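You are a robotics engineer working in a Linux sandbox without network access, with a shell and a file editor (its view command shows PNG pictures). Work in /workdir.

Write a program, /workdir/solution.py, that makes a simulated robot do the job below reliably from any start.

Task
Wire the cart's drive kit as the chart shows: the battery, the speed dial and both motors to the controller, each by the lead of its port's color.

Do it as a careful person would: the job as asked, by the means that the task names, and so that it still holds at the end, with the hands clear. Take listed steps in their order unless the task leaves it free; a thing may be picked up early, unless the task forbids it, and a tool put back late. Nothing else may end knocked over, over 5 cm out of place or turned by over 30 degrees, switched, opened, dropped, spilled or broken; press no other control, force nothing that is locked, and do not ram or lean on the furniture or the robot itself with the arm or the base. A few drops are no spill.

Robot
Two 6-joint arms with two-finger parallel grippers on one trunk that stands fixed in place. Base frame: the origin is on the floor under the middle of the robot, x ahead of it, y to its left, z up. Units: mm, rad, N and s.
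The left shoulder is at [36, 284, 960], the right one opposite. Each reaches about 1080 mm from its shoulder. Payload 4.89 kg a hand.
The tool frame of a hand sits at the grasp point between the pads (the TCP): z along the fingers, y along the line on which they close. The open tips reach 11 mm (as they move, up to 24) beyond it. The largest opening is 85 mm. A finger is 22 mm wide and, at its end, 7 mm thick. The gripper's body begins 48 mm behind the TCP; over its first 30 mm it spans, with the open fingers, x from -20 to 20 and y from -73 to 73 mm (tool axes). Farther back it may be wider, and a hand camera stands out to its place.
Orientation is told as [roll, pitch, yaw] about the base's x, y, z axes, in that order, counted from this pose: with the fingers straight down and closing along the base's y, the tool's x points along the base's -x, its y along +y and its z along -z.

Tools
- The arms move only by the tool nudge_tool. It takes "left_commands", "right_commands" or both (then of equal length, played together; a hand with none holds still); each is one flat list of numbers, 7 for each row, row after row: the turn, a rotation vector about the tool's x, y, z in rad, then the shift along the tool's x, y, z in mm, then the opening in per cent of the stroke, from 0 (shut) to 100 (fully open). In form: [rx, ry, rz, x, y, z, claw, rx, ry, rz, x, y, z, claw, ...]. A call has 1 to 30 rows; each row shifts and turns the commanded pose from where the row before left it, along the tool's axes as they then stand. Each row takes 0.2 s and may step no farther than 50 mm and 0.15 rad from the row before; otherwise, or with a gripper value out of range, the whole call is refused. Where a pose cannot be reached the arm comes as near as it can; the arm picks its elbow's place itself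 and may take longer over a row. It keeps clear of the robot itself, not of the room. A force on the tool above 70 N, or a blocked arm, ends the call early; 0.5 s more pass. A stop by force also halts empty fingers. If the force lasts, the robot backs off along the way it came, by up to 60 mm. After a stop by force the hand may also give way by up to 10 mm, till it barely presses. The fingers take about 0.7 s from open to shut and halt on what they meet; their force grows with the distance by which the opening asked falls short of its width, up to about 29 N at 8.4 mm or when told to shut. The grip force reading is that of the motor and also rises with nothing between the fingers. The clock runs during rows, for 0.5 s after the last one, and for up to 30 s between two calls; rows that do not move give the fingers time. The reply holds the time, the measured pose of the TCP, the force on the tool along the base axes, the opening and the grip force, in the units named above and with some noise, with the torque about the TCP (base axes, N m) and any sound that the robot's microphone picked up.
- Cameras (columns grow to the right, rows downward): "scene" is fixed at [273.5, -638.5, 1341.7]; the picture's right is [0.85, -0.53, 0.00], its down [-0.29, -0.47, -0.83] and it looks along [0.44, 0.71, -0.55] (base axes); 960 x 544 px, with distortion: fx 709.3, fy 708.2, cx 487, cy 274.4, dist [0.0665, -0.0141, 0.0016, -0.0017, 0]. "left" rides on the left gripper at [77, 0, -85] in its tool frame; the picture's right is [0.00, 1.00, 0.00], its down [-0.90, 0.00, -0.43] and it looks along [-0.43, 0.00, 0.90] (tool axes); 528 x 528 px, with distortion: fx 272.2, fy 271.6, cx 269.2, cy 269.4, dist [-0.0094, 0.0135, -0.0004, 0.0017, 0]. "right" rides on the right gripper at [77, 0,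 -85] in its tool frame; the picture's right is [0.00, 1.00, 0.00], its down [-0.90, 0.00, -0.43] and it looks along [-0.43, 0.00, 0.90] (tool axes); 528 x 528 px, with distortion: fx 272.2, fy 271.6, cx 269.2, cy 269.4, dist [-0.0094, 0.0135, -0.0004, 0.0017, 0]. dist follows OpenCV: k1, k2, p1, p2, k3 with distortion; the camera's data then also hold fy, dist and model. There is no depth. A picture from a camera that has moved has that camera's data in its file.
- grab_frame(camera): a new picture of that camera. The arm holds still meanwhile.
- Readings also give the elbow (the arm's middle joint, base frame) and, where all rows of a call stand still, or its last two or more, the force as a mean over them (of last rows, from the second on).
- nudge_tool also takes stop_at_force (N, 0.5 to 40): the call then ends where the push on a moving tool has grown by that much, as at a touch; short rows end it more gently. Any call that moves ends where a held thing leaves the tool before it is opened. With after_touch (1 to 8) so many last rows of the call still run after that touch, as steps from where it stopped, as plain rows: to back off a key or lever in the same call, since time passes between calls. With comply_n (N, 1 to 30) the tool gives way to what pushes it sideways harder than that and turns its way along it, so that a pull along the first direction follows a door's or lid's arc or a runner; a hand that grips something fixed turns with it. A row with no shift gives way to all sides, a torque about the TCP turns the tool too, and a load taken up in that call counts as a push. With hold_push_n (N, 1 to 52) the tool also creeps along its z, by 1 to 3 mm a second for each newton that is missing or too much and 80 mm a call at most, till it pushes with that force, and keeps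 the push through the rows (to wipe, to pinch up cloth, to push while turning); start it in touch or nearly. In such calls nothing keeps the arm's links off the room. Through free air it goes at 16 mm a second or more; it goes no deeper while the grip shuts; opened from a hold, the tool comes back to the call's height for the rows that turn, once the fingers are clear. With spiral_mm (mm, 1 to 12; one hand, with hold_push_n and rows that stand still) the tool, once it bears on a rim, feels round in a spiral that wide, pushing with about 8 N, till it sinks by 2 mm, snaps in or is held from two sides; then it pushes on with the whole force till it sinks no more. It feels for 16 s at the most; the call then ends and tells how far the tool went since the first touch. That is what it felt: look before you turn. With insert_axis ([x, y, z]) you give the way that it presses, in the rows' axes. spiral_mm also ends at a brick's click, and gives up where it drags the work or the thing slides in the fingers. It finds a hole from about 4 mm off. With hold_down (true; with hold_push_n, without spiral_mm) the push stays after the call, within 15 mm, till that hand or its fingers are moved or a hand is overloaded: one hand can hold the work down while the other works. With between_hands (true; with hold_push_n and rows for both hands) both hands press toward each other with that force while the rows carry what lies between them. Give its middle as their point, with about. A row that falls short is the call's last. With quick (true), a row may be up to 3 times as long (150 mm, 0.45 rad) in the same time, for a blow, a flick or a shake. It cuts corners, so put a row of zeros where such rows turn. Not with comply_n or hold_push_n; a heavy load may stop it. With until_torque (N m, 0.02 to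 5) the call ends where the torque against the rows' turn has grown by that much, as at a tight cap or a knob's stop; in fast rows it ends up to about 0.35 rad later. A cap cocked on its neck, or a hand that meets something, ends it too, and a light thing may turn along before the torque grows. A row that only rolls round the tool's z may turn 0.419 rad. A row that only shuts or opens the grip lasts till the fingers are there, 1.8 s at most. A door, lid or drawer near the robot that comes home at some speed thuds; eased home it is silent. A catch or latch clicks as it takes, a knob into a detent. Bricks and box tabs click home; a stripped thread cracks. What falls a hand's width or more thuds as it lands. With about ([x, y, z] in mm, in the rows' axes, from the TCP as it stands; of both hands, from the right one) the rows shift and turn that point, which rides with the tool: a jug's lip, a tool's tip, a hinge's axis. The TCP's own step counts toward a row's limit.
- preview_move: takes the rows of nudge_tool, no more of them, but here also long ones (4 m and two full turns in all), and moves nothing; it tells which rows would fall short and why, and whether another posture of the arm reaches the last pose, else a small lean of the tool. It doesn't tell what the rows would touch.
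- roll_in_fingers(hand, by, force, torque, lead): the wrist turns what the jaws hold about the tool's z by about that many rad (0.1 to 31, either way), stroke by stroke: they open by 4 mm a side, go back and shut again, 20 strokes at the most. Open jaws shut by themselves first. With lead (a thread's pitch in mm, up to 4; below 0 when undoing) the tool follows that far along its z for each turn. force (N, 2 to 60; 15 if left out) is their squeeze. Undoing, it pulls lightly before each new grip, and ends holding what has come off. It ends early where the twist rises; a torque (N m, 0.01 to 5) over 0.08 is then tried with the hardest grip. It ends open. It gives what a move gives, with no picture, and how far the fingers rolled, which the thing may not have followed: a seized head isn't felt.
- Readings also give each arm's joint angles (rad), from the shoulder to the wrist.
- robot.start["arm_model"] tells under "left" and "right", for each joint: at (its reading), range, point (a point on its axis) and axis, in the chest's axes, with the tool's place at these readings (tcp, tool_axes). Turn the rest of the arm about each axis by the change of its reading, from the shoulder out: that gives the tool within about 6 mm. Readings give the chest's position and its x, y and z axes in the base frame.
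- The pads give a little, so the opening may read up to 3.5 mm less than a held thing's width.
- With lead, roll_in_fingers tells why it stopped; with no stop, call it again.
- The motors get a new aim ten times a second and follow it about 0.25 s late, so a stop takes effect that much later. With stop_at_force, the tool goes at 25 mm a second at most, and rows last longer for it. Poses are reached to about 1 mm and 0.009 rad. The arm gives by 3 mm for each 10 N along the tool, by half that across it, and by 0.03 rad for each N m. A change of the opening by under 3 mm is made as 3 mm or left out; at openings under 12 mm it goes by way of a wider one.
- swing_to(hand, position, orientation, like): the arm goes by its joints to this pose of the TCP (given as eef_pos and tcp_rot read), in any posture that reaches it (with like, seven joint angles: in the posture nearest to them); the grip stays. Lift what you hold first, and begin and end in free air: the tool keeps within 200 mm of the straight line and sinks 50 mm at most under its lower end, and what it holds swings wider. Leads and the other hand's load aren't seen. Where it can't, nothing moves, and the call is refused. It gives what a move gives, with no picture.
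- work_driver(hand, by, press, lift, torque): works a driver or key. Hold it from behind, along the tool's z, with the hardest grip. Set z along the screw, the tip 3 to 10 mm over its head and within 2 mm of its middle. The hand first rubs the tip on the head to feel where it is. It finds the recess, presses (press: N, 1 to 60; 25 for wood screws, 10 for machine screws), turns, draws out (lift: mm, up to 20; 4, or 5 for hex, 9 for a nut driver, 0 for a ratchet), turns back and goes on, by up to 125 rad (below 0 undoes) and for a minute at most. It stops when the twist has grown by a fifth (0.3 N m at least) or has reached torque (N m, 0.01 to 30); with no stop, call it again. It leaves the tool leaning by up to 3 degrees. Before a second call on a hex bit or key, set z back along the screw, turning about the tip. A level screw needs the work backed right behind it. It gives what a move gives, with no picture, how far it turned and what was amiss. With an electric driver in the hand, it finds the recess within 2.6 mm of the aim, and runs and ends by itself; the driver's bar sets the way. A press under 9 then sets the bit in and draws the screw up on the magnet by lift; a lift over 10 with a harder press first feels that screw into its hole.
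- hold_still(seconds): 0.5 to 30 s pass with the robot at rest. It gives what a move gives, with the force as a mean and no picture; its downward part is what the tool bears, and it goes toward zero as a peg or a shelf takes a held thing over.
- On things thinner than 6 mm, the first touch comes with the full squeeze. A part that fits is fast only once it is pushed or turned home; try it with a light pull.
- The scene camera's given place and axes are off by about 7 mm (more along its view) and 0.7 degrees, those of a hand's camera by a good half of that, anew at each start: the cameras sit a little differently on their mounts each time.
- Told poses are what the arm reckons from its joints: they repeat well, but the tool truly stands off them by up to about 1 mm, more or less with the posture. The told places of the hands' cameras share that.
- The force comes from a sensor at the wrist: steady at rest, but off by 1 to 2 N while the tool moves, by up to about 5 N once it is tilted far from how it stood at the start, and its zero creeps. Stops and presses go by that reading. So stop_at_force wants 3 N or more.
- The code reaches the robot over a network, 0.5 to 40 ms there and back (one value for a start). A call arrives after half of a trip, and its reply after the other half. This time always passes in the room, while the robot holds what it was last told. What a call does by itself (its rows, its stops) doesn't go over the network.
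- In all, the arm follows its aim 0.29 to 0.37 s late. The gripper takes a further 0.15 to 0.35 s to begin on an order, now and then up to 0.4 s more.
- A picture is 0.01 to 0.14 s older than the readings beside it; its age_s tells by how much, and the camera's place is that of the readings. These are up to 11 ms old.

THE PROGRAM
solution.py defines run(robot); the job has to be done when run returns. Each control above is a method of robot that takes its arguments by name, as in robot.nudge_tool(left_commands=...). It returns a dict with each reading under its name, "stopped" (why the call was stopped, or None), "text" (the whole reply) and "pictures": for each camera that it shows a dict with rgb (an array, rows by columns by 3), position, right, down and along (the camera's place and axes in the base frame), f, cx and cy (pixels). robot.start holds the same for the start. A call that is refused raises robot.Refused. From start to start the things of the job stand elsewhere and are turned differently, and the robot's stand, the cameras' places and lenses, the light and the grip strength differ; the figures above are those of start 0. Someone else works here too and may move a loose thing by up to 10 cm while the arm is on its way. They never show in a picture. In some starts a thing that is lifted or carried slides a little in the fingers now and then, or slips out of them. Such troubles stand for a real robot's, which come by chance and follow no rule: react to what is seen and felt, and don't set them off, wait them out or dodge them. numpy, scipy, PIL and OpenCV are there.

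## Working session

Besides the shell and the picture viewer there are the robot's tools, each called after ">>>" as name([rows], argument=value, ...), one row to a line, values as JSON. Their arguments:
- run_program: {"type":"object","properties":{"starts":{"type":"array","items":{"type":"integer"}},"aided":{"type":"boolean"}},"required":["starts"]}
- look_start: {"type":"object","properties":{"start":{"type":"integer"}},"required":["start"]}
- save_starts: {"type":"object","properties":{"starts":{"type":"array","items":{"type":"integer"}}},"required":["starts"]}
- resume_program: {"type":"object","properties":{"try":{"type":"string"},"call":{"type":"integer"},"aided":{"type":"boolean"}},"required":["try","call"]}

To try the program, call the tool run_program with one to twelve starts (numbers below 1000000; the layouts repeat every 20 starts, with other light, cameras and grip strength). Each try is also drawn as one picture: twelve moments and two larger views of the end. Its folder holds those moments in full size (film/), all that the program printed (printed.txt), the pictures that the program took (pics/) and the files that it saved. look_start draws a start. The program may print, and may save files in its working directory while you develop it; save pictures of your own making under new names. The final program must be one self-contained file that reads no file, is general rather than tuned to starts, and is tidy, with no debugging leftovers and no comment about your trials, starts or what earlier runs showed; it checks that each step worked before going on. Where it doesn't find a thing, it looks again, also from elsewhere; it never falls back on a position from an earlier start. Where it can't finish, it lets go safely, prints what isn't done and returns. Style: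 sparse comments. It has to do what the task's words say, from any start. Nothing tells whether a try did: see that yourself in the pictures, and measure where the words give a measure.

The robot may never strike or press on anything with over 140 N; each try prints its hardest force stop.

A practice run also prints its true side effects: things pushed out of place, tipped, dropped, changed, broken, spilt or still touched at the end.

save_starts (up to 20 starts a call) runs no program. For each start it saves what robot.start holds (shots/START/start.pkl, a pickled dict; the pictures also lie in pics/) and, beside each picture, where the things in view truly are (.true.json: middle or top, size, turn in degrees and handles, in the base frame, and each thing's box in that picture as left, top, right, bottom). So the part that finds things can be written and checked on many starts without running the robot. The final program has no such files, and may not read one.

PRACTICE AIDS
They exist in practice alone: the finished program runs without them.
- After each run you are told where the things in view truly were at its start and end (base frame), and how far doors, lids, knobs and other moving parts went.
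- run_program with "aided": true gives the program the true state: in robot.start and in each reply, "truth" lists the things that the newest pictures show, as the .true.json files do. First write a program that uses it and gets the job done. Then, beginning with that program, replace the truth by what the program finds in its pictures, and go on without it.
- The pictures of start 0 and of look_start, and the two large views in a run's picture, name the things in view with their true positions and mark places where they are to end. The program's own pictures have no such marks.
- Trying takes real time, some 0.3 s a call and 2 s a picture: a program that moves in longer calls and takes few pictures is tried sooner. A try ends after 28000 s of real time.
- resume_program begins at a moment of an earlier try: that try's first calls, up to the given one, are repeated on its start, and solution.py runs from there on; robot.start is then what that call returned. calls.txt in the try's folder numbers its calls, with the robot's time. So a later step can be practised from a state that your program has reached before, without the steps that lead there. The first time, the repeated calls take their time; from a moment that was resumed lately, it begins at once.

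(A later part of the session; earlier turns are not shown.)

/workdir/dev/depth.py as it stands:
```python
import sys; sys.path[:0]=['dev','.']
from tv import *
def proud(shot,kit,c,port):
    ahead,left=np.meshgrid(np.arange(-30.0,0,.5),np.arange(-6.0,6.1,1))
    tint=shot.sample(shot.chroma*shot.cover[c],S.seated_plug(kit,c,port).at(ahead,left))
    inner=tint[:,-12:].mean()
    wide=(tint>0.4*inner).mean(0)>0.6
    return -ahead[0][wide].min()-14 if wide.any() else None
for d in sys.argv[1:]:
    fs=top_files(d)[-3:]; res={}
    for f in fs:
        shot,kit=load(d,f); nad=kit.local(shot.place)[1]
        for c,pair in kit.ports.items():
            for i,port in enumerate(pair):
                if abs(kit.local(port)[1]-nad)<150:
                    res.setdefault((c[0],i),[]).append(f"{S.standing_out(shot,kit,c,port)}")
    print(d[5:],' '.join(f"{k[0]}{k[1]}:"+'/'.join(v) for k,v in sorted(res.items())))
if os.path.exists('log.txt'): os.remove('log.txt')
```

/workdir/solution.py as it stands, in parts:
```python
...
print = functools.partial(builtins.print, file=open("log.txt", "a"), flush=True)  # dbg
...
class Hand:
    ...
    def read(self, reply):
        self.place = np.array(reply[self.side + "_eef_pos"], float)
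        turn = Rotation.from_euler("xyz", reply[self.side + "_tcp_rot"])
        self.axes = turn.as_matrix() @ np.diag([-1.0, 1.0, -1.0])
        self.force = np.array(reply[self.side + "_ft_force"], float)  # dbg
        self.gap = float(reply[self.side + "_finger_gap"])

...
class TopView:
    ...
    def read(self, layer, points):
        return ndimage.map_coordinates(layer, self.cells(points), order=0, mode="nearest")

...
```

```bash
cd /workdir && cat src/c_grips.py
```

```text
# ---------------------------------------------------------------- grips

@dataclass
class Grip:
    place: np.ndarray
    axes: np.ndarray
    opening: float
    width: float
    firm: bool  # deep and straight enough to push the plug home
    score: float
    kind: tuple


def gripper_outline(opening):
    """Points on the gripper, between its fingers and on its camera, in the tool frame."""
    half = opening / 2
    corners = np.array([(11, half + 7, TIP), (8, half + 13, 18), (8, half + 13, -15), (14, half + 29, -20),
                        (20, half + 41, -45), (20, 66, -70), (20, 66, -78), (27, 27, -130)])
    edge = np.concatenate([np.linspace(a, b, 5) for a, b in zip(corners, corners[1:])])
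    boxes = np.array([(-57, 21, -80), (-57, 21, -122), (67, 21, -86), (94, 21, -86), (94, 21, -114)])
    between = np.array([(x, y, z) for x in (-11, 0, 11) for y in (0, half) for z in (-30, -15, 0, 12)])
    side = np.concatenate([edge, edge * (-1, 1, 1), boxes, between])
    return np.concatenate([side, side * (1, -1, 1)])


def finger_soles(opening, width):
    """Points under the fingers, over the whole way that they close."""
    half = opening / 2
    soles = [(x, y, TIP) for x in np.linspace(-11, 11, 12) for y in np.linspace(width / 2 + 0.5, half + 7, 8)]
    soles += [(x, half + y, 18) for x in np.linspace(-8, 8, 7) for y in (9, 11, 13)]
    return np.concatenate([soles, np.array(soles) * (1, -1, 1)])


def clearance(kit, points):
    """The least distance of points from the units, the seated plugs and what stands beside the work."""
    local = kit.local(points)
    ahead, left, height = local.T
    right_end, left_end = kit.span
    beyond = np.maximum(right_end - left, left - left_end)
    gaps = [np.maximum.reduce([front - ahead, height - top, beyond - 50]) for front, top in UNIT_STEPS]
    gaps += [90 - ahead, np.maximum(left_end + 88 - left, height - 55)]
    for colour, index in kit.filled:
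        offset = local - kit.local(kit.ports[colour][index])
        offset[:, 0] -= np.clip(offset[:, 0], -2 * (BARREL_HALF + BOOT), 0)
        gaps.append(np.linalg.norm(offset, axis=1) - BARREL_R)
    return np.min(gaps)


def lowest_grip(view, heights, point, axes, soles):
    """The deepest place for the hand round a point, and how far its tips then reach past the point."""
    level = point - TIP * axes[:, 2]
    under = level + soles @ axes.T
    depth = np.min(under[:, 2] - view.kit.table - view.read(heights, under) - LIFT_OFF) / -axes[2, 2]
    return level + depth * axes[:, 2], depth


def plan_grips(view, plug):
    """All ways to take a plug that keep clear of the things round it."""
    heights, grips = view.heights(plug), []
    holds = [(ahead, 2 * BARREL_R, opening) for ahead in (-3, 1, -7, 6, -11, 13) for opening in (22, 19)]
    holds.append((-BARREL_HALF - 13, 8, 14))
    for (ahead, width, opening), tilt, back in product(holds, (TILT, 0), (False, True)):
        soles, outline = finger_soles(opening, width), gripper_outline(opening)
        yaw = wrap(plug.yaw + back * np.pi)
        if abs(yaw) > deg(150):
            continue
        for roll in (0, 5, -5, 10, -10, 15, -15, 20, -20, 25, -25, 30, -30):
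            axes = tool_axes(yaw, deg(tilt), deg(roll))
            place, depth = lowest_grip(view, heights, plug.at(ahead), axes, soles)
            if depth < (1.0 if tilt else -1.5) or (room := clearance(view.kit, place + outline @ axes.T)) < 2:
                continue
            firm = tilt == TILT and not back and -7 <= ahead <= 1 and abs(roll) <= 5 and depth > 2.4 and room > 4
            score = (min(depth, 4.5) + 0.3 * min(room, 10) + 0.3 * (opening == 22)
                     - 0.1 * abs(ahead + 3) - 0.02 * abs(roll) - 0.5 * back)
            grips.append(Grip(place, axes, opening, width, firm, score, (ahead, tilt, roll, back)))
    return grips


def plan_pulls(view, colour, end, port):
    """Ways to draw a lead along by its cord, as (grip, shift), till its end lies where the grip was."""
    kit, heights = view.kit, view.heights(Plug(colour, end, view.kit.inward), [colour])
    room = ndimage.distance_transform_edt((heights == 0) & view.seen)
    cells = view.places(view.lead[colour])
    meetings = [view.places(view.lead[colour] & grown(view.lead[other], 3))
                for other in HUES if other != colour and kit.free(other)]
    soles, outline, pulls = finger_soles(18, 2 * CORD_R), gripper_outline(18), []
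    for cell in cells[::25]:
        near = cells[np.linalg.norm(cells - cell, axis=1) < 16]
        spread, ways = np.linalg.eigh(np.cov(near.T) if len(near) > 40 else np.zeros((2, 2)))
        point = kit.at(*near.mean(0), CORD_R)
        length = np.linalg.norm(end - point)
        to_anchor = min((np.linalg.norm(point - anchor) for anchor in kit.anchors(colour)), default=np.inf)
        if spread[0] > 9 or spread[1] < 60 or length < 40 or to_anchor < 80:
            continue
        # A cord that meets this one on both sides of the grip may lie hidden under it.
        sides = [(met - cell)[np.linalg.norm(met - cell, axis=1) < 70] @ ways[:, 1] for met in meetings]
        if any((side < 0).any() and (side > 0).any() for side in sides):
            continue
        axis = ways[0, 1] * kit.inward + ways[1, 1] * kit.along
        axis *= np.sign(axis @ (end - point))
        ahead, left, _ = kit.local(point)
        goal = kit.local(point - min(length, 220) * axis)
        shift = kit.at(np.clip(goal[0], -160, -95), np.clip(goal[1], *kit.span), CORD_R) - point
        for anchor in kit.anchors(colour):
            bend = point - 40 * axis - anchor
            slack = max(LEAD_LENGTH - length - 90, np.linalg.norm(bend))
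            shift *= max(share for share in np.linspace(0, 1, 21) if np.linalg.norm(bend + share * shift) <= slack)
        if not kit.anchors(colour) and shift @ kit.along < 0:
            # The lead's other end must not be pushed off the bench.
            shift *= np.clip((kit.span[0] + LEAD_LENGTH - kit.local(end)[1]) / (shift @ kit.along), 0, 1)
        if np.linalg.norm(shift) < 25:
            continue
        yaw = np.arctan(axis[1] / (axis[0] + 1e-9))
        for roll in (0, 6, -6, 12, -12):
            axes = tool_axes(yaw, 0, deg(roll))
            place, depth = lowest_grip(view, heights, point, axes, soles)
            if depth > -1.2 and clearance(kit, place + outline @ axes.T) > 3:
                cost = (0.4 * length + abs(left - kit.local(port)[1]) + 8 * max(24 - view.read(room, point[None])[0], 0)
                        + 2 * max(ahead + 85, 0) + 2 * max(-200 - ahead, 0) + 3 * abs(roll)
                        + max(length - np.linalg.norm(shift), 0))
                kind = (round(ahead / 25), round(left / 25))
                pulls.append((Grip(place, axes, 18, 2 * CORD_R, False, -cost / 30, kind), shift))
                break
    return pulls


def free_spot(view, taken, plug, allowed):
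    """The place nearest to a plug where it can be laid with room all round. The view still shows it as taken."""
    kit = view.kit
    sooner = [colour for colour in list(HUES)[:list(HUES).index(plug.colour)] if kit.free(colour)]
    heights = view.heights(taken, [plug.colour, *sooner])
    room = ndimage.distance_transform_edt((heights == 0) & view.seen)
    from_plugs = ndimage.distance_transform_edt(heights < 2 * BARREL_R)
    right_end, left_end = kit.span
    ahead, left = (grid.ravel() for grid in np.mgrid[-195:-59:5, right_end - 40:left_end + 45:5])
    spots = kit.at(0, 0, BARREL_R) + ahead[:, None] * kit.inward + left[:, None] * kit.along
    way = spots - plug.centre
    over_wired = kit.strands_between(kit.local(plug.centre), (ahead, left))
    for colour in HUES:
        if not kit.free(colour):
            over_wired |= view.crosses(colour, plug.centre, spots)
    cost = (np.linalg.norm(way, axis=1) + 1.5 * np.clip(-way @ plug.axis, 0, None) + 130 * over_wired
            + 2 * np.clip(-165 - ahead, 0, None) + 3 * np.clip(ahead + 80, 0, None))
    for colour in sooner:
        # A lead that is wired sooner would drag this one along if it lay on top.
        cost += 200 * (view.crosses(colour, plug.centre, spots) | view.crosses(colour, plug.at(-70), spots))
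        cost += 12 * np.clip(18 - view.read(ndimage.distance_transform_edt(~view.lead[colour]), spots), 0, None)
    heading = np.clip(wrap(plug.yaw - kit.yaw), -deg(110), deg(110)) + kit.yaw
    options = []
    for yaw in heading + deg((0, 25, -25)):
        axis, side = direction(yaw), direction(yaw + np.pi / 2)
        beside = np.min([view.read(room, spots + a * axis + b * side) for a in (-11, -3, 5) for b in (-13, 0, 13)], 0)
        ends = np.min([view.read(room, spots + a * axis) for a in (-30, -20, 20)], 0)
        behind = np.min([view.read(from_plugs, spots + a * axis) for a in (-40, -55, -70)], 0)
        cramp = (12 * np.clip(18 - beside, 0, None) + 80 * (beside < 9) + 5 * np.clip(12 - ends, 0, None)
                 + 10 * np.clip(16 - behind, 0, None))
        options += zip(cost + cramp + 40 * abs(yaw - heading), spots, [yaw] * len(spots))
    options.sort(key=lambda option: option[0])
    return next(filter(allowed, (Plug(plug.colour, spot, direction(yaw)) for _, spot, yaw in options)), None)


def room_for(kit, place, axes):
    return clearance(kit, place + gripper_outline(22) @ axes.T)


def firm_pose(plug):
    axes = tool_axes(plug.yaw, deg(TILT))
    return plug.at(-3.0) - 19 * axes[:, 2], axes


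def pose_for(held, goal, roll=0.0):
    """The hand's pose that brings a plug, given in the tool frame, to the goal."""
    back = held.axis[0] > 0
    forward = -held.axis if back else held.axis
    axes = tool_axes(goal.yaw + back * np.pi, np.arctan2(forward[2], -forward[0]), roll)
    return goal.centre - axes @ held.centre, axes


def bite(held):
    """How far the fingertips reach past the axis of a plug, given in the tool frame."""
    return TIP - held.at(-held.centre[0] / held.axis[0])[2]


def laying_pose(kit, held, goal):
    """The most upright pose that lays a held plug at the goal clear of the units, or None."""
    poses = (pose_for(held, goal, roll) for roll in deg((0, 8, -8, 15, -15)))
    return next((pose for pose in poses if room_for(kit, *pose) > 7), None)
```

```bash
cd /workdir && cat src/d_job.py
```

```text
# ---------------------------------------------------------------- the job

class Wiring:
    def __init__(self, hands, kit, sounds):
        self.hands, self.kit, self.sounds = hands, kit, sounds
        self.working = None
        self.tried, self.goes, self.freed = Counter(), Counter(), Counter()
        self.strained = set()  # the filled ports whose plugs may have been pulled at
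        global FAULT; FAULT = np.random.default_rng(int(abs(kit.middle[1]) * 1e4))  # dbg

    def use(self, hand):
        if self.working not in (None, hand):
            self.working.park()
        self.working = hand

    def view(self, left, ahead=-50.0):
        if not self.working or self.working.sign * left < -40:
            self.use(self.hands[0] if left > 0 else self.hands[1])
        hand = self.working
        hand.opening = STROKE
        hand.arrive((self.kit.at(ahead, left, 230), tool_axes(self.kit.yaw)), within=4)
        view = TopView(hand.look(), self.kit)
        print("view", hand.side, round(left), [(p.colour[0], *self.kit.local(p.centre)[:2].round().astype(int).tolist(), round(np.degrees(p.yaw))) for p in view.plugs])  # dbg
        return view

    def find(self, colour, side):
        """A loose plug of this colour, if possible the one at that side of the bench, and a view of it."""
        first = 200.0 * side
        for anchor in self.kit.anchors(colour):
            first = np.clip(self.kit.local(anchor)[1] + 300 * side, -170, 170)
        for left, ahead in ((first, -50), (first - 200 * side, -85), (-200 * side, -60), (290 * side, -85)):
            view = self.view(left, ahead)
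            plug = max(view.loose(colour), key=lambda plug: side * plug.centre[1], default=None)
            if plug and abs(self.kit.local(plug.centre)[1] - left) > 130:
                view = self.view(self.kit.local(plug.centre)[1])
                plug = min(view.loose(colour), key=lambda new: np.linalg.norm(new.centre - plug.centre), default=None)
            if plug:
                return view, plug
        return None, None

    def choose(self, colour, grips, pluggers=()):
        """The best (hand, grip) that is in reach; what was tried before counts for less."""
        options = [(grip.score - 1.5 * self.tried[colour, grip.kind] + 0.2 * (hand is self.working)
                    + 10 * (grip.firm and hand in pluggers), hand, grip)
                   for grip in grips for hand in self.hands if hand.reaches(grip.place, grip.axes)]
        if not options:
            print("  no grip")  # dbg
            return None, None
        _, hand, grip = max(options, key=lambda option: option[0])
        self.tried[colour, grip.kind] += 1
        print(" ", colour, hand.side, "grip", grip.kind, grip.opening, grip.firm, round(grip.score, 1))  # dbg
        return hand, grip

    def back_off(self, hand):
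        out = hand.aim - 70 * hand.aim_axes[:, 2]
        hand.move((out, hand.aim_axes), (at_least(out, self.kit.table + 170), hand.aim_axes))

    def let_go(self, hand, opening=22.0):
        hand.grip(opening)
        self.back_off(hand)

    def hover(self, hand, grip):
        self.use(hand)
        hand.opening = grip.opening
        over = grip.place - 120 * grip.axes[:, 2]
        return hand.arrive((at_least(over, self.kit.table + 190), grip.axes), (over, grip.axes),
                           (grip.place - 48 * grip.axes[:, 2], grip.axes), within=2)

    def close(self, hand, grip):
        """Lowers the fingers till they touch and shuts them. True if they then hold something."""
        along = grip.axes[:, 2]
        hand.arrive((grip.place - 28 * along, grip.axes), within=0.7)
        if hand.shift(22 * along, step=5, guard=5):
            hand.shift(((grip.place - hand.aim) @ along + 3.5) * along, step=1.5, guard=4)
        print("  touch", hand.stop is not None, "past", round((hand.place - grip.place) @ along, 1), end="")  # dbg
        if (hand.place - grip.place) @ along < -6:
            return False
        hand.shift(-LIFT_OFF * along)
        hand.grip(0)
        print("  gap", hand.gap, hand.force.round(1))  # dbg
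        if 0.4 * grip.width < hand.gap < grip.width + 5:
            return True
        hand.grip(grip.opening)
        return False

    def take(self, hand, plug, grip):
        """Grips a plug where a last look finds it. Returns it in the tool frame, or None."""
        if self.hover(hand, grip):
            seen, overlap = fit_plug(hand.look(), plug, (3, 3, 0.1, 0.1, 0.01))
            turn = wrap(seen.yaw - plug.yaw)
            print("  hover", ((seen.centre - plug.centre) @ plug.axes).round(1), round(np.degrees(turn), 1), round(overlap, 2), end="")  # dbg
            if overlap > 0.6 and np.linalg.norm(seen.centre - plug.centre) < 6 and abs(turn) < deg(12):
                spin = Rotation.from_rotvec(turn * UP).as_matrix()
                grip = replace(grip, place=seen.centre + spin @ (grip.place - plug.centre), axes=spin @ grip.axes)
                if self.close(hand, grip):
                    held = seen.carried((hand.place, hand.axes), TOOL)
                    return Plug(plug.colour, held.centre * (1, 0, 1), unit(held.axis * (1, 0, 1)))
        print("  not taken")  # dbg
        self.back_off(hand)
        return None

    def tow(self, hand, *poses, step=10):
        """Moves a held lead, stopping before it pulls plugs out. True if it got there and is still held."""
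        if hand.holding and FAULT.random() < 0.0 and (n := FAULT.integers(1, len(poses) + 1)):  # dbg
            hand.move(*poses[:n], step=step, turn=0.1, guard=PULL_LIMIT); hand.grip(22); hand.grip(0)  # dbg
            print("  FAULT at", self.kit.local(hand.place).round()); return False  # dbg
        arrived = hand.holding and hand.move(*poses, step=step, turn=0.1, guard=PULL_LIMIT)
        print("  tow stopped", hand.gap, hand.stop, self.kit.local(hand.place).round()) if not arrived else 0  # dbg
        if not arrived and hand.holding:
            self.strained |= self.kit.filled
        return arrived and hand.holding

    def carry(self, hand, place, axes):
        """Carries a held plug to a pose, if it can round the front of wired loops in the way."""
        kit = self.kit
        lifted = hand.aim - 25 * hand.aim_axes[:, 2], hand.aim_axes
        start, end = kit.local(lifted[0]), kit.local(place)
        if kit.strands_between(start, end):
            way = [(min(start[0], -110), 0.0, 0.15), (-205, 0.2, 0.5), (-205, 1.0, 0.8)]
            way = [(kit.at(ahead, start[1] + gone * (end[1] - start[1]), end[2] + 15), partly(lifted[1], axes, turned))
                   for ahead, gone, turned in way]
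            if self.tow(hand, lifted, *way, (place, axes)):
                return True
            lifted = hand.aim + np.clip(-110 - kit.local(hand.aim)[0], 0, 50) * kit.inward, hand.aim_axes
            start = kit.local(lifted[0])
        near = max(end[0], -75)
        way = [(kit.at(min(start[0], near - 5), 0.6 * start[1] + 0.4 * end[1], max(end[2], start[2] - 25)), lifted[1]),
               (kit.at(min(end[0], near - 15), end[1], end[2]), partly(lifted[1], axes, 0.5))]
        return self.tow(hand, lifted, *way, (place, axes))

    def set_down(self, hand, height):
        if hand.holding:
            if hand.shift(UP * min(height + 4 - hand.aim[2], 0), step=5, guard=5):
                hand.shift(-6 * UP, step=1.5, guard=4)
            hand.shift(LIFT_OFF * UP)
        self.let_go(hand)

    def lay(self, hand, held, view, plug, allowed):
        """Lays a held plug in a free spot near where it is."""
        kit = self.kit
        now = held.carried(TOOL, (hand.place, hand.axes))

        def possible(laid):
            anchors = kit.anchors(held.colour)
            slack = all(np.linalg.norm(laid.at(-BARREL_HALF - BOOT) - anchor) < LEAD_LENGTH - 30 for anchor in anchors)
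            # Backing up a loose lead could push its other end off the bench.
            backed = not anchors and now.axis @ kit.along > 0.5 and (now.centre - laid.centre) @ kit.along > 20
            pose = slack and not backed and allowed(laid) and laying_pose(kit, held, laid)
            return pose and hand.reaches(*pose)

        level = replace(now, axis=direction(now.yaw))
        goal = free_spot(view, plug, level, possible) if hand.holding else None
        print("  lay", goal and (kit.local(goal.centre).round(), round(np.degrees(goal.yaw))), "bite", bite(held).round(1))  # dbg
        if goal:
            ahead, _, height = kit.local(now.centre)
            if height < 2 * BARREL_R and (ahead > -40 or bite(held) < 1.0):
                # A shallow grip drags a plug better than it lifts it.
                way = (goal.centre - now.centre) * (1, 1, 0)
                way = (-55 - ahead) * kit.inward if ahead > -40 else way * 25 / max(np.linalg.norm(way), 25)
                hand.shift(way, step=3, guard=PULL_LIMIT)
            place, axes = laying_pose(kit, held, goal)
            self.carry(hand, place + 25 * UP, axes)
        self.set_down(hand, kit.table + TIP + 2)

    def aim_at(self, hand, held, port):
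        """Looks at the held plug and the port together. Returns both as they are seen, or None."""
        kit = self.kit
        shot = hand.look()
        pose = hand.place, hand.axes
        guess = held.carried(TOOL, pose)
        seen, overlap = fit_plug(shot, guess, (1.5, 1.0, 0.1, 0.01, 0.01))
        rim = DISC_R * np.array([np.cos(t) * kit.along + np.sin(t) * UP for t in np.linspace(0, 6, 12)])
        pixel = hole_centre(shot, held.colour, cv2.fitEllipse(np.float32(shot.project(port + rim))))
        hole = port if pixel is None else shot.on_plane(pixel, port, kit.inward)
        print("  sight", ((seen.centre - guess.centre) @ guess.axes).round(1), round(overlap, 2), "hole", (hole - port)[1:].round(1), pixel is not None, "gap", hand.gap)  # dbg
        if overlap < 0.55 or np.linalg.norm(seen.centre - guess.centre) > 7:
            return None, None
        seen = guess.moved(((seen.centre - guess.centre) @ guess.axis, 0, 0, 0, 0))
        pitch = pitch_by_boot(shot, seen)
        print("  pitch", np.degrees(pitch).round(1), end="")  # dbg
        # The hand follows a raised pin only a little, to stay clear of the units.
        axis = seen.moved((0, 0, 0, 0, min(pitch, deg(3)))).axis
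        centre = seen.centre + (BARREL_HALF + PIN / 2) * (seen.moved((0, 0, 0, 0, pitch)).axis - axis)
        # A finger before the disc shifts the hole's picture, so only a small correction is trusted.
        return Plug(held.colour, centre, axis).carried(pose, TOOL), port + np.clip(hole - port, -0.6, 0.6)

    def press_in(self, hand, home):
        """Presses the held plug in, harder once its pin has entered. True if it snaps home."""
        inward = self.kit.inward
        self.sounds.discard("snap")
        for force in (15, 22, 26):
            hand.press(inward, force)
            print("  %d:" % force, (hand.place - home).round(1), end="")  # dbg
            if (home - hand.place) @ inward > PIN - 3 or (force > 15 and "snap" in self.sounds):
                break
        print("  ", hand.force.round(), hand.side, "snap" in self.sounds or "NO SNAP")  # dbg
        hand.press(inward, 5)
        return "snap" in self.sounds

    def push_home(self, hand, held, port):
        """Brings a held plug to its port and pushes it in. True once it sits there."""
        inward = self.kit.inward
        for higher in (0.0, 2.5, -2.5):
            home, axes = pose_for(held, seated_plug(self.kit, held.colour, port))
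            if not hand.arrive((home - STAND_OFF * inward, axes), within=2, step=10, guard=PULL_LIMIT):
                return False
            seen, hole = self.aim_at(hand, held, port)
            if seen is None:
                return False
            home, axes = pose_for(seen, seated_plug(self.kit, held.colour, hole + higher * UP))
            if not hand.arrive((home - (PIN + 6) * inward, axes), within=0.6, step=10, guard=PULL_LIMIT):
                return False
            hand.shift(12 * inward, step=1.5, guard=4)
            if self.press_in(hand, home):
                return True
            hand.shift(-22 * inward, step=3)
        return False

    def press_again(self, colour, index, out):
        """Takes hold of a plug that is seen in its port and presses it home. False if the fingers find none."""
        kit = self.kit
        home, axes = firm_pose(seated_plug(kit, colour, kit.ports[colour][index]))
        hand = max(self.hands, key=lambda hand: (hand.reaches(home, axes), hand.sign * home[1]))
        grip = Grip(home - max(out, 0) * kit.inward, axes, 22, 2 * BARREL_R, True, 0, ())
        found = True
        if self.hover(hand, grip) and hand.arrive((grip.place, axes), step=5, guard=5):
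            hand.grip(0)
            found = hand.gap > BARREL_R
            if found:
                self.press_in(hand, home)
        print("  again", colour, index, out, found)  # dbg
        self.let_go(hand)
        return found

    def pull(self, colour, side, plug, port):
        """Draws a lead along by its cord to bring its end into the open. False if there is no place to take it."""
        kit = self.kit
        target = kit.local(port)[1]
        view = self.view((kit.local(plug.centre)[1] + target) / 2 if plug else target, -75)
        if plug:
            end = plug.centre
        else:
            own = view.lead[colour]
            cells = kit.at(0, 0, CORD_R) + view.ahead[own, None] * kit.inward + view.left[own, None] * kit.along
            if len(cells) < 100:
                return False
            origin = (kit.anchors(colour) or [kit.at(-100, -500 * side, 0)])[0]
            end = cells[np.linalg.norm(cells - origin, axis=1).argmax()]
            end = end + 40 * unit(end - origin) * (1, 1, 0)
        pulls = plan_pulls(view, colour, end, port)
        hand, grip = self.choose(colour, [grip for grip, _ in pulls])
        if grip is None:
            return False
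        if self.hover(hand, grip) and self.close(hand, grip):
            shift = next(shift for other, shift in pulls if other is grip)
            lifted = hand.aim - 18 * grip.axes[:, 2]
            self.tow(hand, (lifted, grip.axes), (lifted + shift, grip.axes), step=5)
            print("  pulled", kit.local(grip.place).round(), shift.round(), hand.stop)  # dbg
            self.set_down(hand, kit.table + TIP + 2)
        else:
            self.back_off(hand)
        return True

    def plug_in(self, hand, held, colour, index):
        kit = self.kit
        port = kit.ports[colour][index]
        home, axes = pose_for(held, seated_plug(kit, colour, port))
        if self.carry(hand, home - 55 * kit.inward + 24 * UP, axes) and self.push_home(hand, held, port):
            kit.filled.add((colour, index))
            self.let_go(hand)
            return True
        print("  not seated", hand.stop, hand.gap)  # dbg
        return False

    def attempt(self, colour, side, wary):
        """One go at one end of a lead: seats its plug, or moves it to a better place. False if it can't be taken."""
        kit = self.kit
        free = kit.free(colour)
        view, plug = self.find(colour, side)
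        index = free[-1] if (view.is_left_end(plug) if plug else side > 0) else free[0]
        port = kit.ports[colour][index]
        if plug is None:
            return self.pull(colour, side, plug, port)
        grips = plan_grips(view, plug)
        best = max((grip.score for grip in grips), default=-np.inf)
        risky = best < 3 and kit.near_edge(plug.centre)
        tangled = len(free) == 1 and (best < 0.5 or view.caught(colour))
        if (risky or tangled) and self.freed[colour] < 3:
            self.freed[colour] += 1
            print("  caught", risky, round(best, 1))  # dbg
            if self.pull(colour, side, plug, port):
                return True
        if risky and wary:
            return False
        pluggers = [hand for hand in self.hands if hand.reaches(*firm_pose(seated_plug(kit, colour, port)))]
        hand, grip = self.choose(colour, grips, pluggers)
        if grip is None:
            return self.pull(colour, side, plug, port)

        def handy(laid):
            pose = firm_pose(laid)
            return any(other.reaches(*pose) for other in pluggers) and room_for(kit, *pose) > 14

        if held := self.take(hand, plug, grip):
            firm = grip.firm and abs(hand.gap - PINCHED) < 1.5 and bite(held) > 1.0
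            print("  infirm", bite(held).round(1)) if grip.firm and not firm else 0  # dbg
            if not (firm and hand in pluggers and self.plug_in(hand, held, colour, index)):
                self.lay(hand, held, view, plug, handy)
        return True

    def make_way(self, side):
        """Moves plugs that lie close to the units, and the blue one that the red lead's loop would cover."""
        kit = self.kit
        red_end = kit.local(kit.ports["red"][1])[1]

        def awkward(plug, margin=0):
            ahead, left, _ = kit.local(plug.centre)
            return ahead > -50 or (plug.colour == "blue" and side > 0 and left < red_end + 60 + margin)

        for _ in range(4):
            view = self.view(210 * side, -65)
            for plug in view.plugs:
                if side * kit.local(plug.centre)[1] > 60 and awkward(plug):
                    hand, grip = self.choose(plug.colour, plan_grips(view, plug))
                    if grip:
                        break
            else:
                return
            if held := self.take(hand, plug, grip):
                self.lay(hand, held, view, plug, lambda laid: not awkward(laid, 20))

    def check(self):
        """Looks at every port and notes which hold their plug. True if all plugs were seen to be home."""
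        kit = self.kit
        self.sounds.discard("pop")
        last = not any(kit.free(colour) for colour in HUES)
        right_end, left_end = kit.span
        lefts = np.linspace(right_end + 70, left_end - 70, 3)
        shots = [self.view(left, -40).shot for left in lefts]
        doubtful = []
        for colour, index in product(HUES, (0, 1)):
            port = kit.ports[colour][index]
            shot = shots[np.abs(lefts - kit.local(port)[1]).argmin()]
            if not filled_port(shot, kit, colour, port):
                print("check: empty", colour, index) if (colour, index) in kit.filled else 0  # dbg
                kit.filled.discard((colour, index))
            elif (out := standing_out(shot, kit, colour, port)) > 1.2 or (colour, index) not in kit.filled:
                doubtful.append((colour, index, out))
            elif last and out > -1 and (colour, index) in self.strained:
                doubtful.append((colour, index, out))
        for colour, index, out in doubtful:
            kit.filled.discard((colour, index))
            self.strained.discard((colour, index))
            if self.press_again(colour, index, out):
                kit.filled.add((colour, index))
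        return not doubtful and not any(kit.free(colour) for colour in HUES)

    def work(self):
        for side in (-1, 1):
            self.make_way(side)
        for turn, limit in enumerate((9, 14, 19, 24)):
            while colour := next((name for name in HUES if self.kit.free(name) and self.goes[name] < limit), None):
                self.goes[colour] += 1
                sides = sorted((2 * index - 1 for index in self.kit.free(colour)), reverse=FIRST_SIDE[colour] > 0)
                if not any(self.attempt(colour, side, wary=turn == 0) for side in sides):
                    self.goes[colour] = limit
                if "pop" in self.sounds:
                    self.check()
            if self.check():
                break
        self.use(None)


def run(robot):
    sounds = set()
    hands = [Hand(robot, side, sounds) for side in ("left", "right")]
    kit = survey(hands)
    if kit is None:
        print("Not done: the eight ports were not all found, so nothing is wired.")
        return
    import pickle; pickle.dump(([h.mount for h in hands], kit.__dict__), open("cal.pkl", "wb"))  # dbg
    job = Wiring(hands, kit, sounds)
    job.work()
    builtins.print("wired", len(kit.filled), "grips", sum(job.tried.values()))  # dbg
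    for colour in HUES:
        if kit.free(colour):
            print(f"Not done: the {colour} lead is in {2 - len(kit.free(colour))} of its 2 ports.")
```

```bash
cd /workdir && sed -i 's/FAULT.random() < 0.0 /FAULT.random() < 0.2 /' src/d_job.py && grep -n "FAULT.random" src/d_job.py && ./build.sh && rm -f log.txt && cat dev/lg.sh
```

```text
106:        if hand.holding and FAULT.random() < 0.2 and (n := FAULT.integers(1, len(poses) + 1)):  # dbg
#!/bin/bash
for d in "$@"; do echo "== $d"; grep -E "NO SNAP|pop|thud|check|not |no grip|pulled|stopped|infirm|again|REFUSED|26:|Not done|left the" $d/log.txt | cut -c1-150; done
```

>>> run_program(starts=[1,5,7,11,14,16])

```text
start 1: the program ran to its end; ended at 614 s after 327 calls; force stops 0; side effects: none; picture: runs/023_start1/film.png
truly, at the start (base frame, mm): red lead middle [677.0, -38.0, 743.0]; red plug middle [678.0, 174.0, 746.0], turned -179.0 degrees; red plug middle [682.0, -249.0, 746.0], turned 1.0 degrees; yellow lead middle [634.0, 79.0, 743.0]; yellow plug middle [622.0, 290.0, 747.0], turned -177.0 degrees; yellow plug middle [647.0, -132.0, 747.0], turned 3.0 degrees; blue lead middle [728.0, 90.0, 743.0]; blue plug middle [713.0, 301.0, 747.0], turned 4.0 degrees; blue plug middle [744.0, -122.0, 747.0], turned 4.0 degrees; green lead middle [601.0, -1.0, 743.0]; green plug middle [582.0, 209.0, 746.0], turned 5.0 degrees; green plug middle [616.0, -213.0, 746.0], turned -175.0 degrees; new bag bracket middle [710.0, 385.0, 765.0], turned -6.0 degrees; star knob middle [625.0, 460.0, 749.0], turned -90.0 degrees
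truly, at the end (base frame, mm): red lead middle [666.0, 90.0, 757.0]; red plug middle [776.0, 155.0, 776.0], turned 89.0 degrees; red plug middle [776.0, 53.0, 776.0], turned 93.0 degrees; yellow lead middle [671.0, -91.0, 758.0]; yellow plug middle [776.0, 9.0, 776.0], turned -90.0 degrees; yellow plug middle [776.0, -160.0, 776.0], turned 98.0 degrees; blue lead middle [700.0, 114.0, 756.0]; blue plug middle [776.0, 265.0, 776.0], turned 90.0 degrees; blue plug middle [776.0, -35.0, 776.0], turned 88.0 degrees; green lead middle [671.0, -179.0, 759.0]; green plug middle [776.0, -79.0, 776.0], turned -91.0 degrees; green plug middle [776.0, -265.0, 776.0], turned -90.0 degrees; star knob middle [625.0, 460.0, 749.0], turned -90.0 degrees; new bag bracket middle [710.0, 385.0, 765.0], turned -6.0 degrees; star knob middle [625.0, 520.0, 749.0], turned -90.0 degrees; clamp plate middle [625.0, 625.0, 744.0], turned -90.0 degrees
wired 8 grips 14

start 5: the program ran to its end; ended at 647 s after 340 calls; force stops 0; side effects: none; picture: runs/023_start5/film.png
truly, at the start (base frame, mm): red lead middle [679.0, -65.0, 744.0]; red plug middle [661.0, 146.0, 746.0], turned -176.0 degrees; red plug middle [700.0, -276.0, 746.0], turned 2.0 degrees; yellow lead middle [667.0, -174.0, 743.0]; yellow plug middle [663.0, 37.0, 746.0], turned -177.0 degrees; yellow plug middle [670.0, -385.0, 746.0], turned 0.0 degrees; blue lead middle [732.0, -130.0, 743.0]; blue plug middle [753.0, 80.0, 747.0], turned -6.0 degrees; blue plug middle [711.0, -341.0, 747.0], turned -6.0 degrees; green lead middle [607.0, -164.0, 743.0]; green plug middle [613.0, 48.0, 746.0], turned -2.0 degrees; green plug middle [597.0, -375.0, 746.0], turned 178.0 degrees;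 new bag bracket middle [710.0, 285.0, 765.0], turned -6.0 degrees; star knob middle [625.0, 360.0, 749.0], turned -90.0 degrees; star knob middle [625.0, 420.0, 749.0], turned -90.0 degrees
truly, at the end (base frame, mm): red lead middle [667.0, -14.0, 757.0]; red plug middle [776.0, 55.0, 776.0], turned 89.0 degrees; red plug middle [776.0, -47.0, 776.0], turned 91.0 degrees; yellow lead middle [677.0, -204.0, 758.0]; yellow plug middle [776.0, -91.0, 776.0], turned -88.0 degrees; yellow plug middle [775.0, -261.0, 776.0], turned 93.0 degrees; blue lead middle [700.0, 14.0, 756.0]; blue plug middle [776.0, 165.0, 776.0], turned 90.0 degrees; blue plug middle [776.0, -135.0, 776.0], turned 90.0 degrees; green lead middle [672.0, -285.0, 758.0]; green plug middle [776.0, -179.0, 776.0], turned -90.0 degrees; green plug middle [776.0, -365.0, 776.0], turned -90.0 degrees; star knob middle [625.0, 420.0, 749.0], turned -90.0 degrees; star knob middle [625.0, 360.0, 749.0], turned -90.0 degrees; clamp plate middle [625.0, 525.0, 744.0], turned -90.0 degrees; new bag bracket middle [710.0, 285.0, 765.0], turned -6.0 degrees
wired 8 grips 14

start 7: the program ran to its end; ended at 612 s after 322 calls; force stops 0; side effects: none; picture: runs/023_start7/film.png
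truly, at the start (base frame, mm): red lead middle [696.0, 58.0, 743.0]; red plug middle [699.0, 270.0, 746.0], turned 180.0 degrees; red plug middle [697.0, -153.0, 746.0], turned 0.0 degrees; yellow lead middle [651.0, 39.0, 743.0]; yellow plug middle [665.0, 250.0, 747.0], turned 175.0 degrees; yellow plug middle [638.0, -172.0, 747.0], turned -4.0 degrees; blue lead middle [745.0, -53.0, 743.0]; blue plug middle [744.0, 159.0, 747.0], turned 0.0 degrees; blue plug middle [746.0, -265.0, 747.0], turned 0.0 degrees; green lead middle [583.0, -4.0, 743.0]; green plug middle [577.0, 208.0, 746.0], turned 1.0 degrees; green plug middle [584.0, -216.0, 746.0], turned -179.0 degrees; new bag bracket middle [710.0, 385.0, 765.0], turned -6.0 degrees; star knob middle [625.0, 460.0, 749.0], turned -90.0 degrees
truly, at the end (base frame, mm): red lead middle [666.0, 94.0, 757.0]; red plug middle [776.0, 155.0, 776.0], turned 89.0 degrees; red plug middle [776.0, 53.0, 776.0], turned 90.0 degrees; yellow lead middle [671.0, -89.0, 758.0]; yellow plug middle [776.0, 9.0, 776.0], turned -90.0 degrees; yellow plug middle [775.0, -160.0, 775.0], turned -94.0 degrees; blue lead middle [700.0, 114.0, 756.0]; blue plug middle [776.0, 265.0, 776.0], turned 91.0 degrees; blue plug middle [776.0, -35.0, 776.0], turned 90.0 degrees; green lead middle [671.0, -180.0, 758.0]; green plug middle [776.0, -79.0, 776.0], turned -90.0 degrees; green plug middle [776.0, -265.0, 776.0], turned -89.0 degrees; new bag bracket middle [710.0, 385.0, 765.0], turned -6.0 degrees; cracked bag bracket middle [840.0, 575.0, 765.0], turned -90.0 degrees; bag rest leaflet middle [1009.0, 585.0, 873.0], turned -90.0 degrees
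wired 8 grips 13

start 11: the program ran to its end; ended at 573 s after 304 calls; force stops 0; side effects: none; picture: runs/023_start11/film.png
truly, at the start (base frame, mm): red lead middle [684.0, -43.0, 743.0]; red plug middle [683.0, 169.0, 746.0], turned -179.0 degrees; red plug middle [690.0, -255.0, 746.0], turned 1.0 degrees; yellow lead middle [650.0, -119.0, 743.0]; yellow plug middle [661.0, 92.0, 747.0], turned 176.0 degrees; yellow plug middle [640.0, -331.0, 747.0], turned -3.0 degrees; blue lead middle [746.0, 28.0, 743.0]; blue plug middle [764.0, 239.0, 747.0], turned -5.0 degrees; blue plug middle [729.0, -183.0, 747.0], turned -5.0 degrees; green lead middle [607.0, -45.0, 743.0]; green plug middle [627.0, 165.0, 746.0], turned -6.0 degrees; green plug middle [584.0, -256.0, 746.0], turned 174.0 degrees; new bag bracket middle [710.0, 335.0, 765.0], turned -6.0 degrees; star knob middle [625.0, 410.0, 749.0], turned -90.0 degrees; star knob middle [625.0, 470.0, 749.0], turned -90.0 degrees
truly, at the end (base frame, mm): red lead middle [666.0, 44.0, 757.0]; red plug middle [776.0, 105.0, 776.0], turned 89.0 degrees; red plug middle [776.0, 3.0, 776.0], turned 91.0 degrees; yellow lead middle [681.0, -155.0, 756.0]; yellow plug middle [776.0, -41.0, 776.0], turned 90.0 degrees; yellow plug middle [775.0, -211.0, 776.0], turned 95.0 degrees; blue lead middle [700.0, 64.0, 755.0]; blue plug middle [776.0, 215.0, 776.0], turned 90.0 degrees; blue plug middle [776.0, -85.0, 776.0], turned 93.0 degrees; green lead middle [678.0, -244.0, 758.0]; green plug middle [776.0, -129.0, 776.0], turned -92.0 degrees; green plug middle [775.0, -315.0, 776.0], turned -89.0 degrees; new bag bracket middle [710.0, 335.0, 765.0], turned -6.0 degrees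; cracked bag bracket middle [840.0, 525.0, 765.0], turned -90.0 degrees; bag rest leaflet middle [1009.0, 535.0, 873.0], turned -90.0 degrees
wired 8 grips 12

start 14: the program ran to its end; ended at 622 s after 336 calls; force stops 0; side effects: none; picture: runs/023_start14/film.png
truly, at the start (base frame, mm): red lead middle [702.0, -87.0, 743.0]; red plug middle [744.0, 119.0, 746.0], turned 156.0 degrees; red plug middle [710.0, -297.0, 746.0], turned 5.0 degrees; yellow lead middle [659.0, 57.0, 743.0]; yellow plug middle [665.0, 269.0, 747.0], turned -2.0 degrees; yellow plug middle [655.0, -154.0, 747.0], turned -1.0 degrees; blue lead middle [748.0, 39.0, 743.0]; blue plug middle [744.0, 251.0, 747.0], turned -179.0 degrees; blue plug middle [750.0, -172.0, 747.0], turned 2.0 degrees; green lead middle [677.0, -6.0, 744.0]; green plug middle [637.0, 199.0, 746.0], turned 16.0 degrees; green plug middle [687.0, -217.0, 746.0], turned -176.0 degrees; new bag bracket middle [710.0, 385.0, 765.0], turned -6.0 degrees; star knob middle [625.0, 460.0, 749.0], turned -90.0 degrees
truly, at the end (base frame, mm): red lead middle [681.0, 139.0, 759.0]; red plug middle [776.0, 155.0, 776.0], turned 90.0 degrees; red plug middle [776.0, 53.0, 776.0], turned 90.0 degrees; yellow lead middle [669.0, -78.0, 757.0]; yellow plug middle [776.0, 9.0, 776.0], turned 90.0 degrees; yellow plug middle [776.0, -160.0, 776.0], turned 89.0 degrees; blue lead middle [700.0, 114.0, 754.0]; blue plug middle [776.0, 265.0, 776.0], turned 90.0 degrees; blue plug middle [776.0, -35.0, 776.0], turned 90.0 degrees; green lead middle [672.0, -174.0, 759.0]; green plug middle [776.0, -79.0, 777.0], turned -94.0 degrees; green plug middle [776.0, -265.0, 776.0], turned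 -89.0 degrees; star knob middle [625.0, 460.0, 749.0], turned -90.0 degrees; new bag bracket middle [710.0, 385.0, 765.0], turned -6.0 degrees; cracked bag bracket middle [840.0, 575.0, 765.0], turned -90.0 degrees; bag rest leaflet middle [1009.0, 585.0, 873.0], turned -90.0 degrees
wired 8 grips 13

start 16: the program ran to its end; ended at 677 s after 361 calls; force stops 0; side effects: none; picture: runs/023_start16/film.png
truly, at the start (base frame, mm): red lead middle [671.0, 84.0, 744.0]; red plug middle [661.0, 292.0, 746.0], turned 8.0 degrees; red plug middle [679.0, -125.0, 747.0], turned -166.0 degrees; yellow lead middle [655.0, -76.0, 743.0]; yellow plug middle [648.0, 135.0, 746.0], turned -174.0 degrees; yellow plug middle [666.0, -288.0, 746.0], turned 4.0 degrees; blue lead middle [759.0, 90.0, 743.0]; blue plug middle [762.0, 302.0, 747.0], turned 0.0 degrees; blue plug middle [758.0, -122.0, 747.0], turned 0.0 degrees; green lead middle [625.0, -7.0, 743.0]; green plug middle [630.0, 204.0, 746.0], turned -2.0 degrees; green plug middle [616.0, -219.0, 746.0], turned 178.0 degrees; new bag bracket middle [710.0, 385.0, 765.0], turned -6.0 degrees; star knob middle [625.0, 460.0, 749.0], turned -90.0 degrees
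truly, at the end (base frame, mm): red lead middle [715.0, 56.0, 764.0]; red plug middle [776.0, 155.0, 776.0], turned -90.0 degrees; red plug middle [776.0, 52.0, 776.0], turned 93.0 degrees; yellow lead middle [680.0, -102.0, 756.0]; yellow plug middle [776.0, 9.0, 776.0], turned 91.0 degrees; yellow plug middle [776.0, -160.0, 776.0], turned 90.0 degrees; blue lead middle [701.0, 112.0, 754.0]; blue plug middle [776.0, 264.0, 776.0], turned 93.0 degrees; blue plug middle [776.0, -35.0, 776.0], turned 89.0 degrees; green lead middle [671.0, -180.0, 759.0]; green plug middle [776.0, -79.0, 776.0], turned -92.0 degrees; green plug middle [776.0, -265.0, 776.0], turned -88.0 degrees; star knob middle [625.0, 460.0, 749.0], turned -90.0 degrees; new bag bracket middle [710.0, 385.0, 765.0], turned -6.0 degrees; star knob middle [625.0, 520.0, 749.0], turned -90.0 degrees; clamp plate middle [625.0, 625.0, 744.0], turned -90.0 degrees
wired 8 grips 15
```

```bash
cd /workdir && for d in runs/023_start*; do echo "== $d"; grep -E "FAULT|NO SNAP|pop|thud|check|not |no grip|pulled|stopped|infirm|again|REFUSED|26:|Not done" $d/log.txt | cut -c1-150; done; python dev/depth.py runs/023_start* 2>&1 | tail -20
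```

```text
== runs/023_start1
  FAULT at [ -80. -112.   54.]
  pulled [-152.   17.   24.] [  -8. -172.    0.] None
  FAULT at [-90.  16.  79.]
  not seated None 0.0
  pulled [-113.    9.   24.] [-26. -31.   0.] None
  FAULT at [-90. 271.  79.]
  not seated None 0.0
  pulled [-184.  -37.   24.] [  24. -110.    0.] None
== runs/023_start11
  pulled [-139.   11.   24.] [ -19. -183.    0.] None
  FAULT at [ -75. -258.   79.]
  not seated None 0.0
  pulled [-135.  -69.   24.] [  41. -171.    0.] None
== runs/023_start14
  no grip
  no grip
  no grip
  pulled [-141.   31.   24.] [ 37. 211.   0.] None
== runs/023_start16
  pulled [-133.  -15.   24.] [   0. -192.    0.] None
  FAULT at [-161.  -64.   42.]
  pulled [-139.  -29.   24.] [-20. -34.   0.] None
  FAULT at [-147.  -36.   50.]
  not seated None 0.0
  FAULT at [-71.  16.  79.]
  not seated None 0.0
  pulled [-139.  -44.   24.] [-21. -82.   0.] None
== runs/023_start5
  pulled [-139.   17.   24.] [ -21. -174.    0.] None
  pulled [-164. -216.   24.] [ 59. -36.   0.] None
  pulled [-159.  -43.   24.] [  20. -135.    0.] None
== runs/023_start7
  FAULT at [-54. 161.  52.]
  FAULT at [-121. -172.   50.]
  pulled [-145.   14.   24.] [ -15. -180.    0.] None
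  pitch 1.7  15: [-8.7 -0.  -0. ]   [-16.  -1.   4.] right NO SNAP
023_start1 b0:0.0 b1:-0.5 g0:-1.0 g1:-1.0/-0.5 r0:0.0/0.0 r1:0.0 y0:-0.5 y1:0.0
023_start11 b0:0.0 b1:-1.0 g0:1.0 g1:-1.0/-1.0 r0:-1.0/0.0 r1:0.0 y0:0.5 y1:-1.0
023_start14 b0:0.5 b1:-1.5 g0:-0.5 g1:-0.5/-0.5 r0:0.5/-1.0 r1:-1.0 y0:0.5 y1:0.5
023_start16 b0:0.0 b1:-1.5 g0:-1.5 g1:-2.0/-1.5 r0:-1.0/-0.5 r1:0.0 y0:-1.0 y1:-0.5
023_start5 b0:0.5 b1:-0.5 g0:0.0 g1:-0.5/0.0 r0:0.0/0.0 r1:0.0 y0:0.5 y1:0.0
023_start7 b0:0.5 b1:-1.5 g0:0.5 g1:-0.5/0.0 r0:-0.5/-1.0 r1:-0.5 y0:0.5 y1:0.0
```

View /workdir/runs/023_start16/film.png

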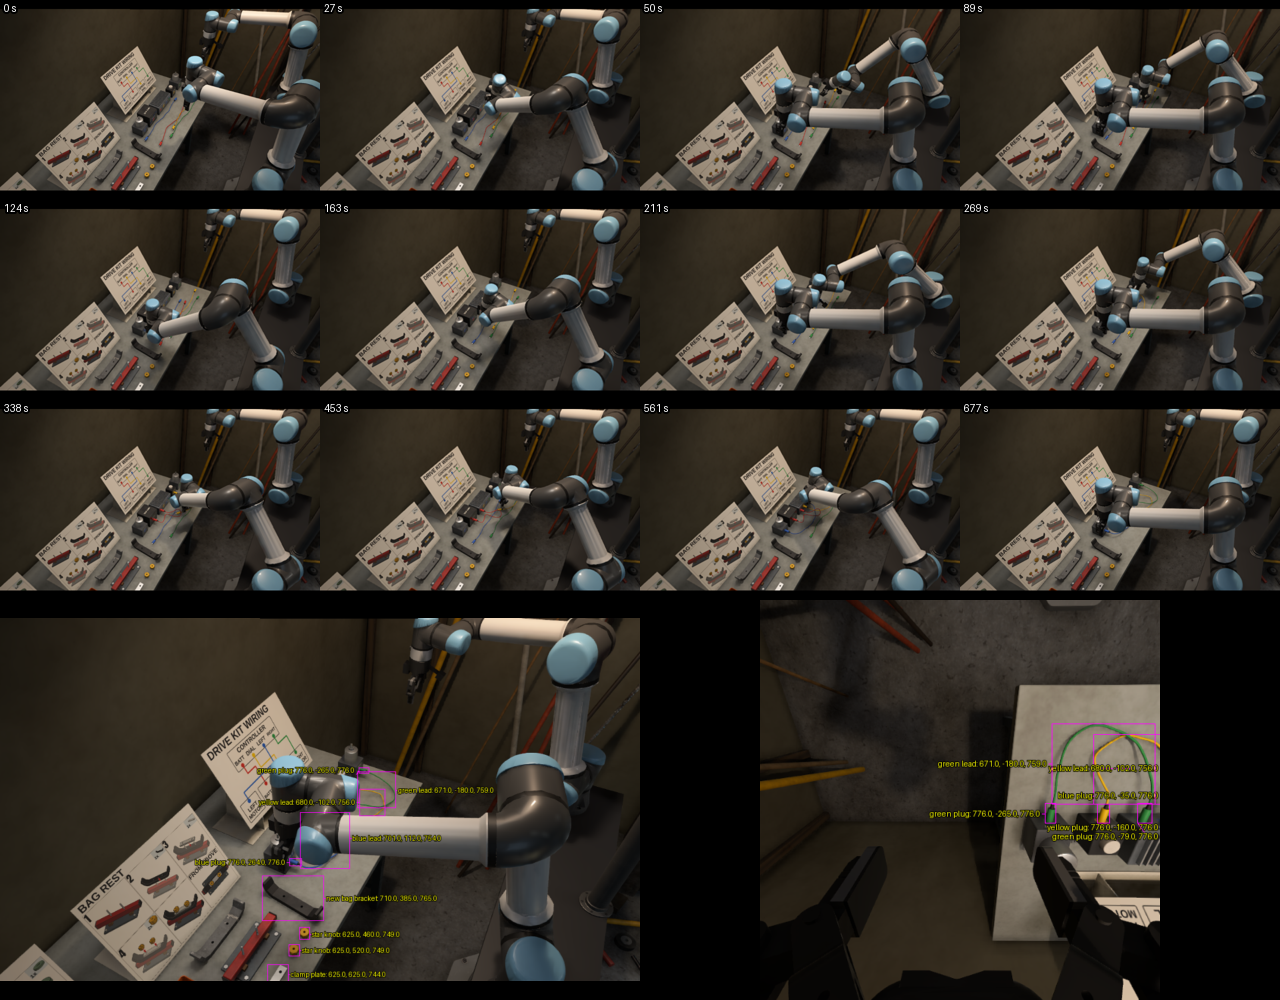

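```bash
cd /workdir && sed -i 's/FAULT.random() < 0.2 /FAULT.random() < 0.0 /' src/d_job.py && ./build.sh final && rm -f log.txt && wc -l solution.py && awk 'length > 120 {print FILENAME": "FNR": "length}' solution.py; grep -nE "dbg|print|pickle|open\(|FAULT|VERBOSE|truth" solution.py; python - <<'E'
import ast,re,collections
src=open('/workdir/solution.py').read()
t=ast.parse(src)
names=set()
for n in ast.walk(t):
    if isinstance(n,(ast.FunctionDef,ast.ClassDef)): names.add(n.name)
    if isinstance(n,ast.Name) and isinstance(n.ctx,ast.Store): names.add(n.id)
    if isinstance(n,ast.Attribute) and isinstance(n.ctx,ast.Store): names.add(n.attr)
    if isinstance(n,ast.arg): names.add(n.arg)
for n in sorted(names):
    if len(re.findall(r'\b'+n+r'\b',src))<2: print('once:',n)
for f in ast.walk(t):
    if isinstance(f,ast.FunctionDef):
        loads={n.id for n in ast.walk(f) if isinstance(n,ast.Name) and isinstance(n.ctx,ast.Load)}
        for n in ast.walk(f):
            if isinstance(n,ast.Name) and isinstance(n.ctx,ast.Store) and n.id not in loads and n.id!='_': print('unused',f.name,n.id)
            if isinstance(n,ast.arg) and n.arg not in loads and n.arg!='self': print('unused arg',f.name,n.arg)
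E
grep -n "#" solution.py | grep -v '^\s*$' | cut -c1-150; ls runs/023_start16/pics | head -5
```

```text
1256 solution.py
solution.py: 470: 121
solution.py: 629: 121
1250:        print("Not done: the eight ports were not all found, so nothing is wired.")
1256:            print(f"Not done: the {colour} lead is in {2 - len(kit.free(colour))} of its 2 ports.")
15:# Battery, speed dial, left motor, right motor.
17:FIRST_SIDE = {"red": 1, "yellow": -1, "blue": 1, "green": -1}  # the end to plug in first: 1 left, -1 right
23:AREA_FRONT, AREA_RIGHT, AREA_LEFT = 238.0, 85.0, 115.0  # how far the work area reaches beyond the ports
24:UNIT_STEPS = ((0, 95), (13, 123), (33, 148))  # no unit is higher, from so far behind its front on
27:PINCHED = 12.9  # the gap that the fingers read on a barrel
28:TILT = 10  # degrees that the hand leans away from the units as it plugs in
63:# ---------------------------------------------------------------- pictures
166:# ---------------------------------------------------------------- arms
270:# ---------------------------------------------------------------- ports
274:    ports: dict  # colour -> its two ports, the right one first
278:    filled: set = field(default_factory=set)  # (colour, index) of the ports that hold their plug
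452:# ---------------------------------------------------------------- plugs
458:    axis: np.ndarray  # from the cord to the pin
706:# ---------------------------------------------------------------- grips
714:    firm: bool  # deep and straight enough to push the plug home
800:        # A cord that meets this one on both sides of the grip may lie hidden under it.
814:            # The lead's other end must not be pushed off the bench.
850:        # A lead that is wired sooner would drag this one along if it lay on top.
895:# ---------------------------------------------------------------- the job
902:        self.strained = set()  # the filled ports whose plugs may have been pulled at
1028:            # Backing up a loose lead could push its other end off the bench.
1038:                # A shallow grip drags a plug better than it lifts it.
1060:        # The hand follows a raised pin only a little, to stay clear of the units.
1063:        # A finger before the disc shifts the hole's picture, so only a small correction is trusted.
000_left.json
000_left.png
000_right.json
000_right.png
000_scene.json
```

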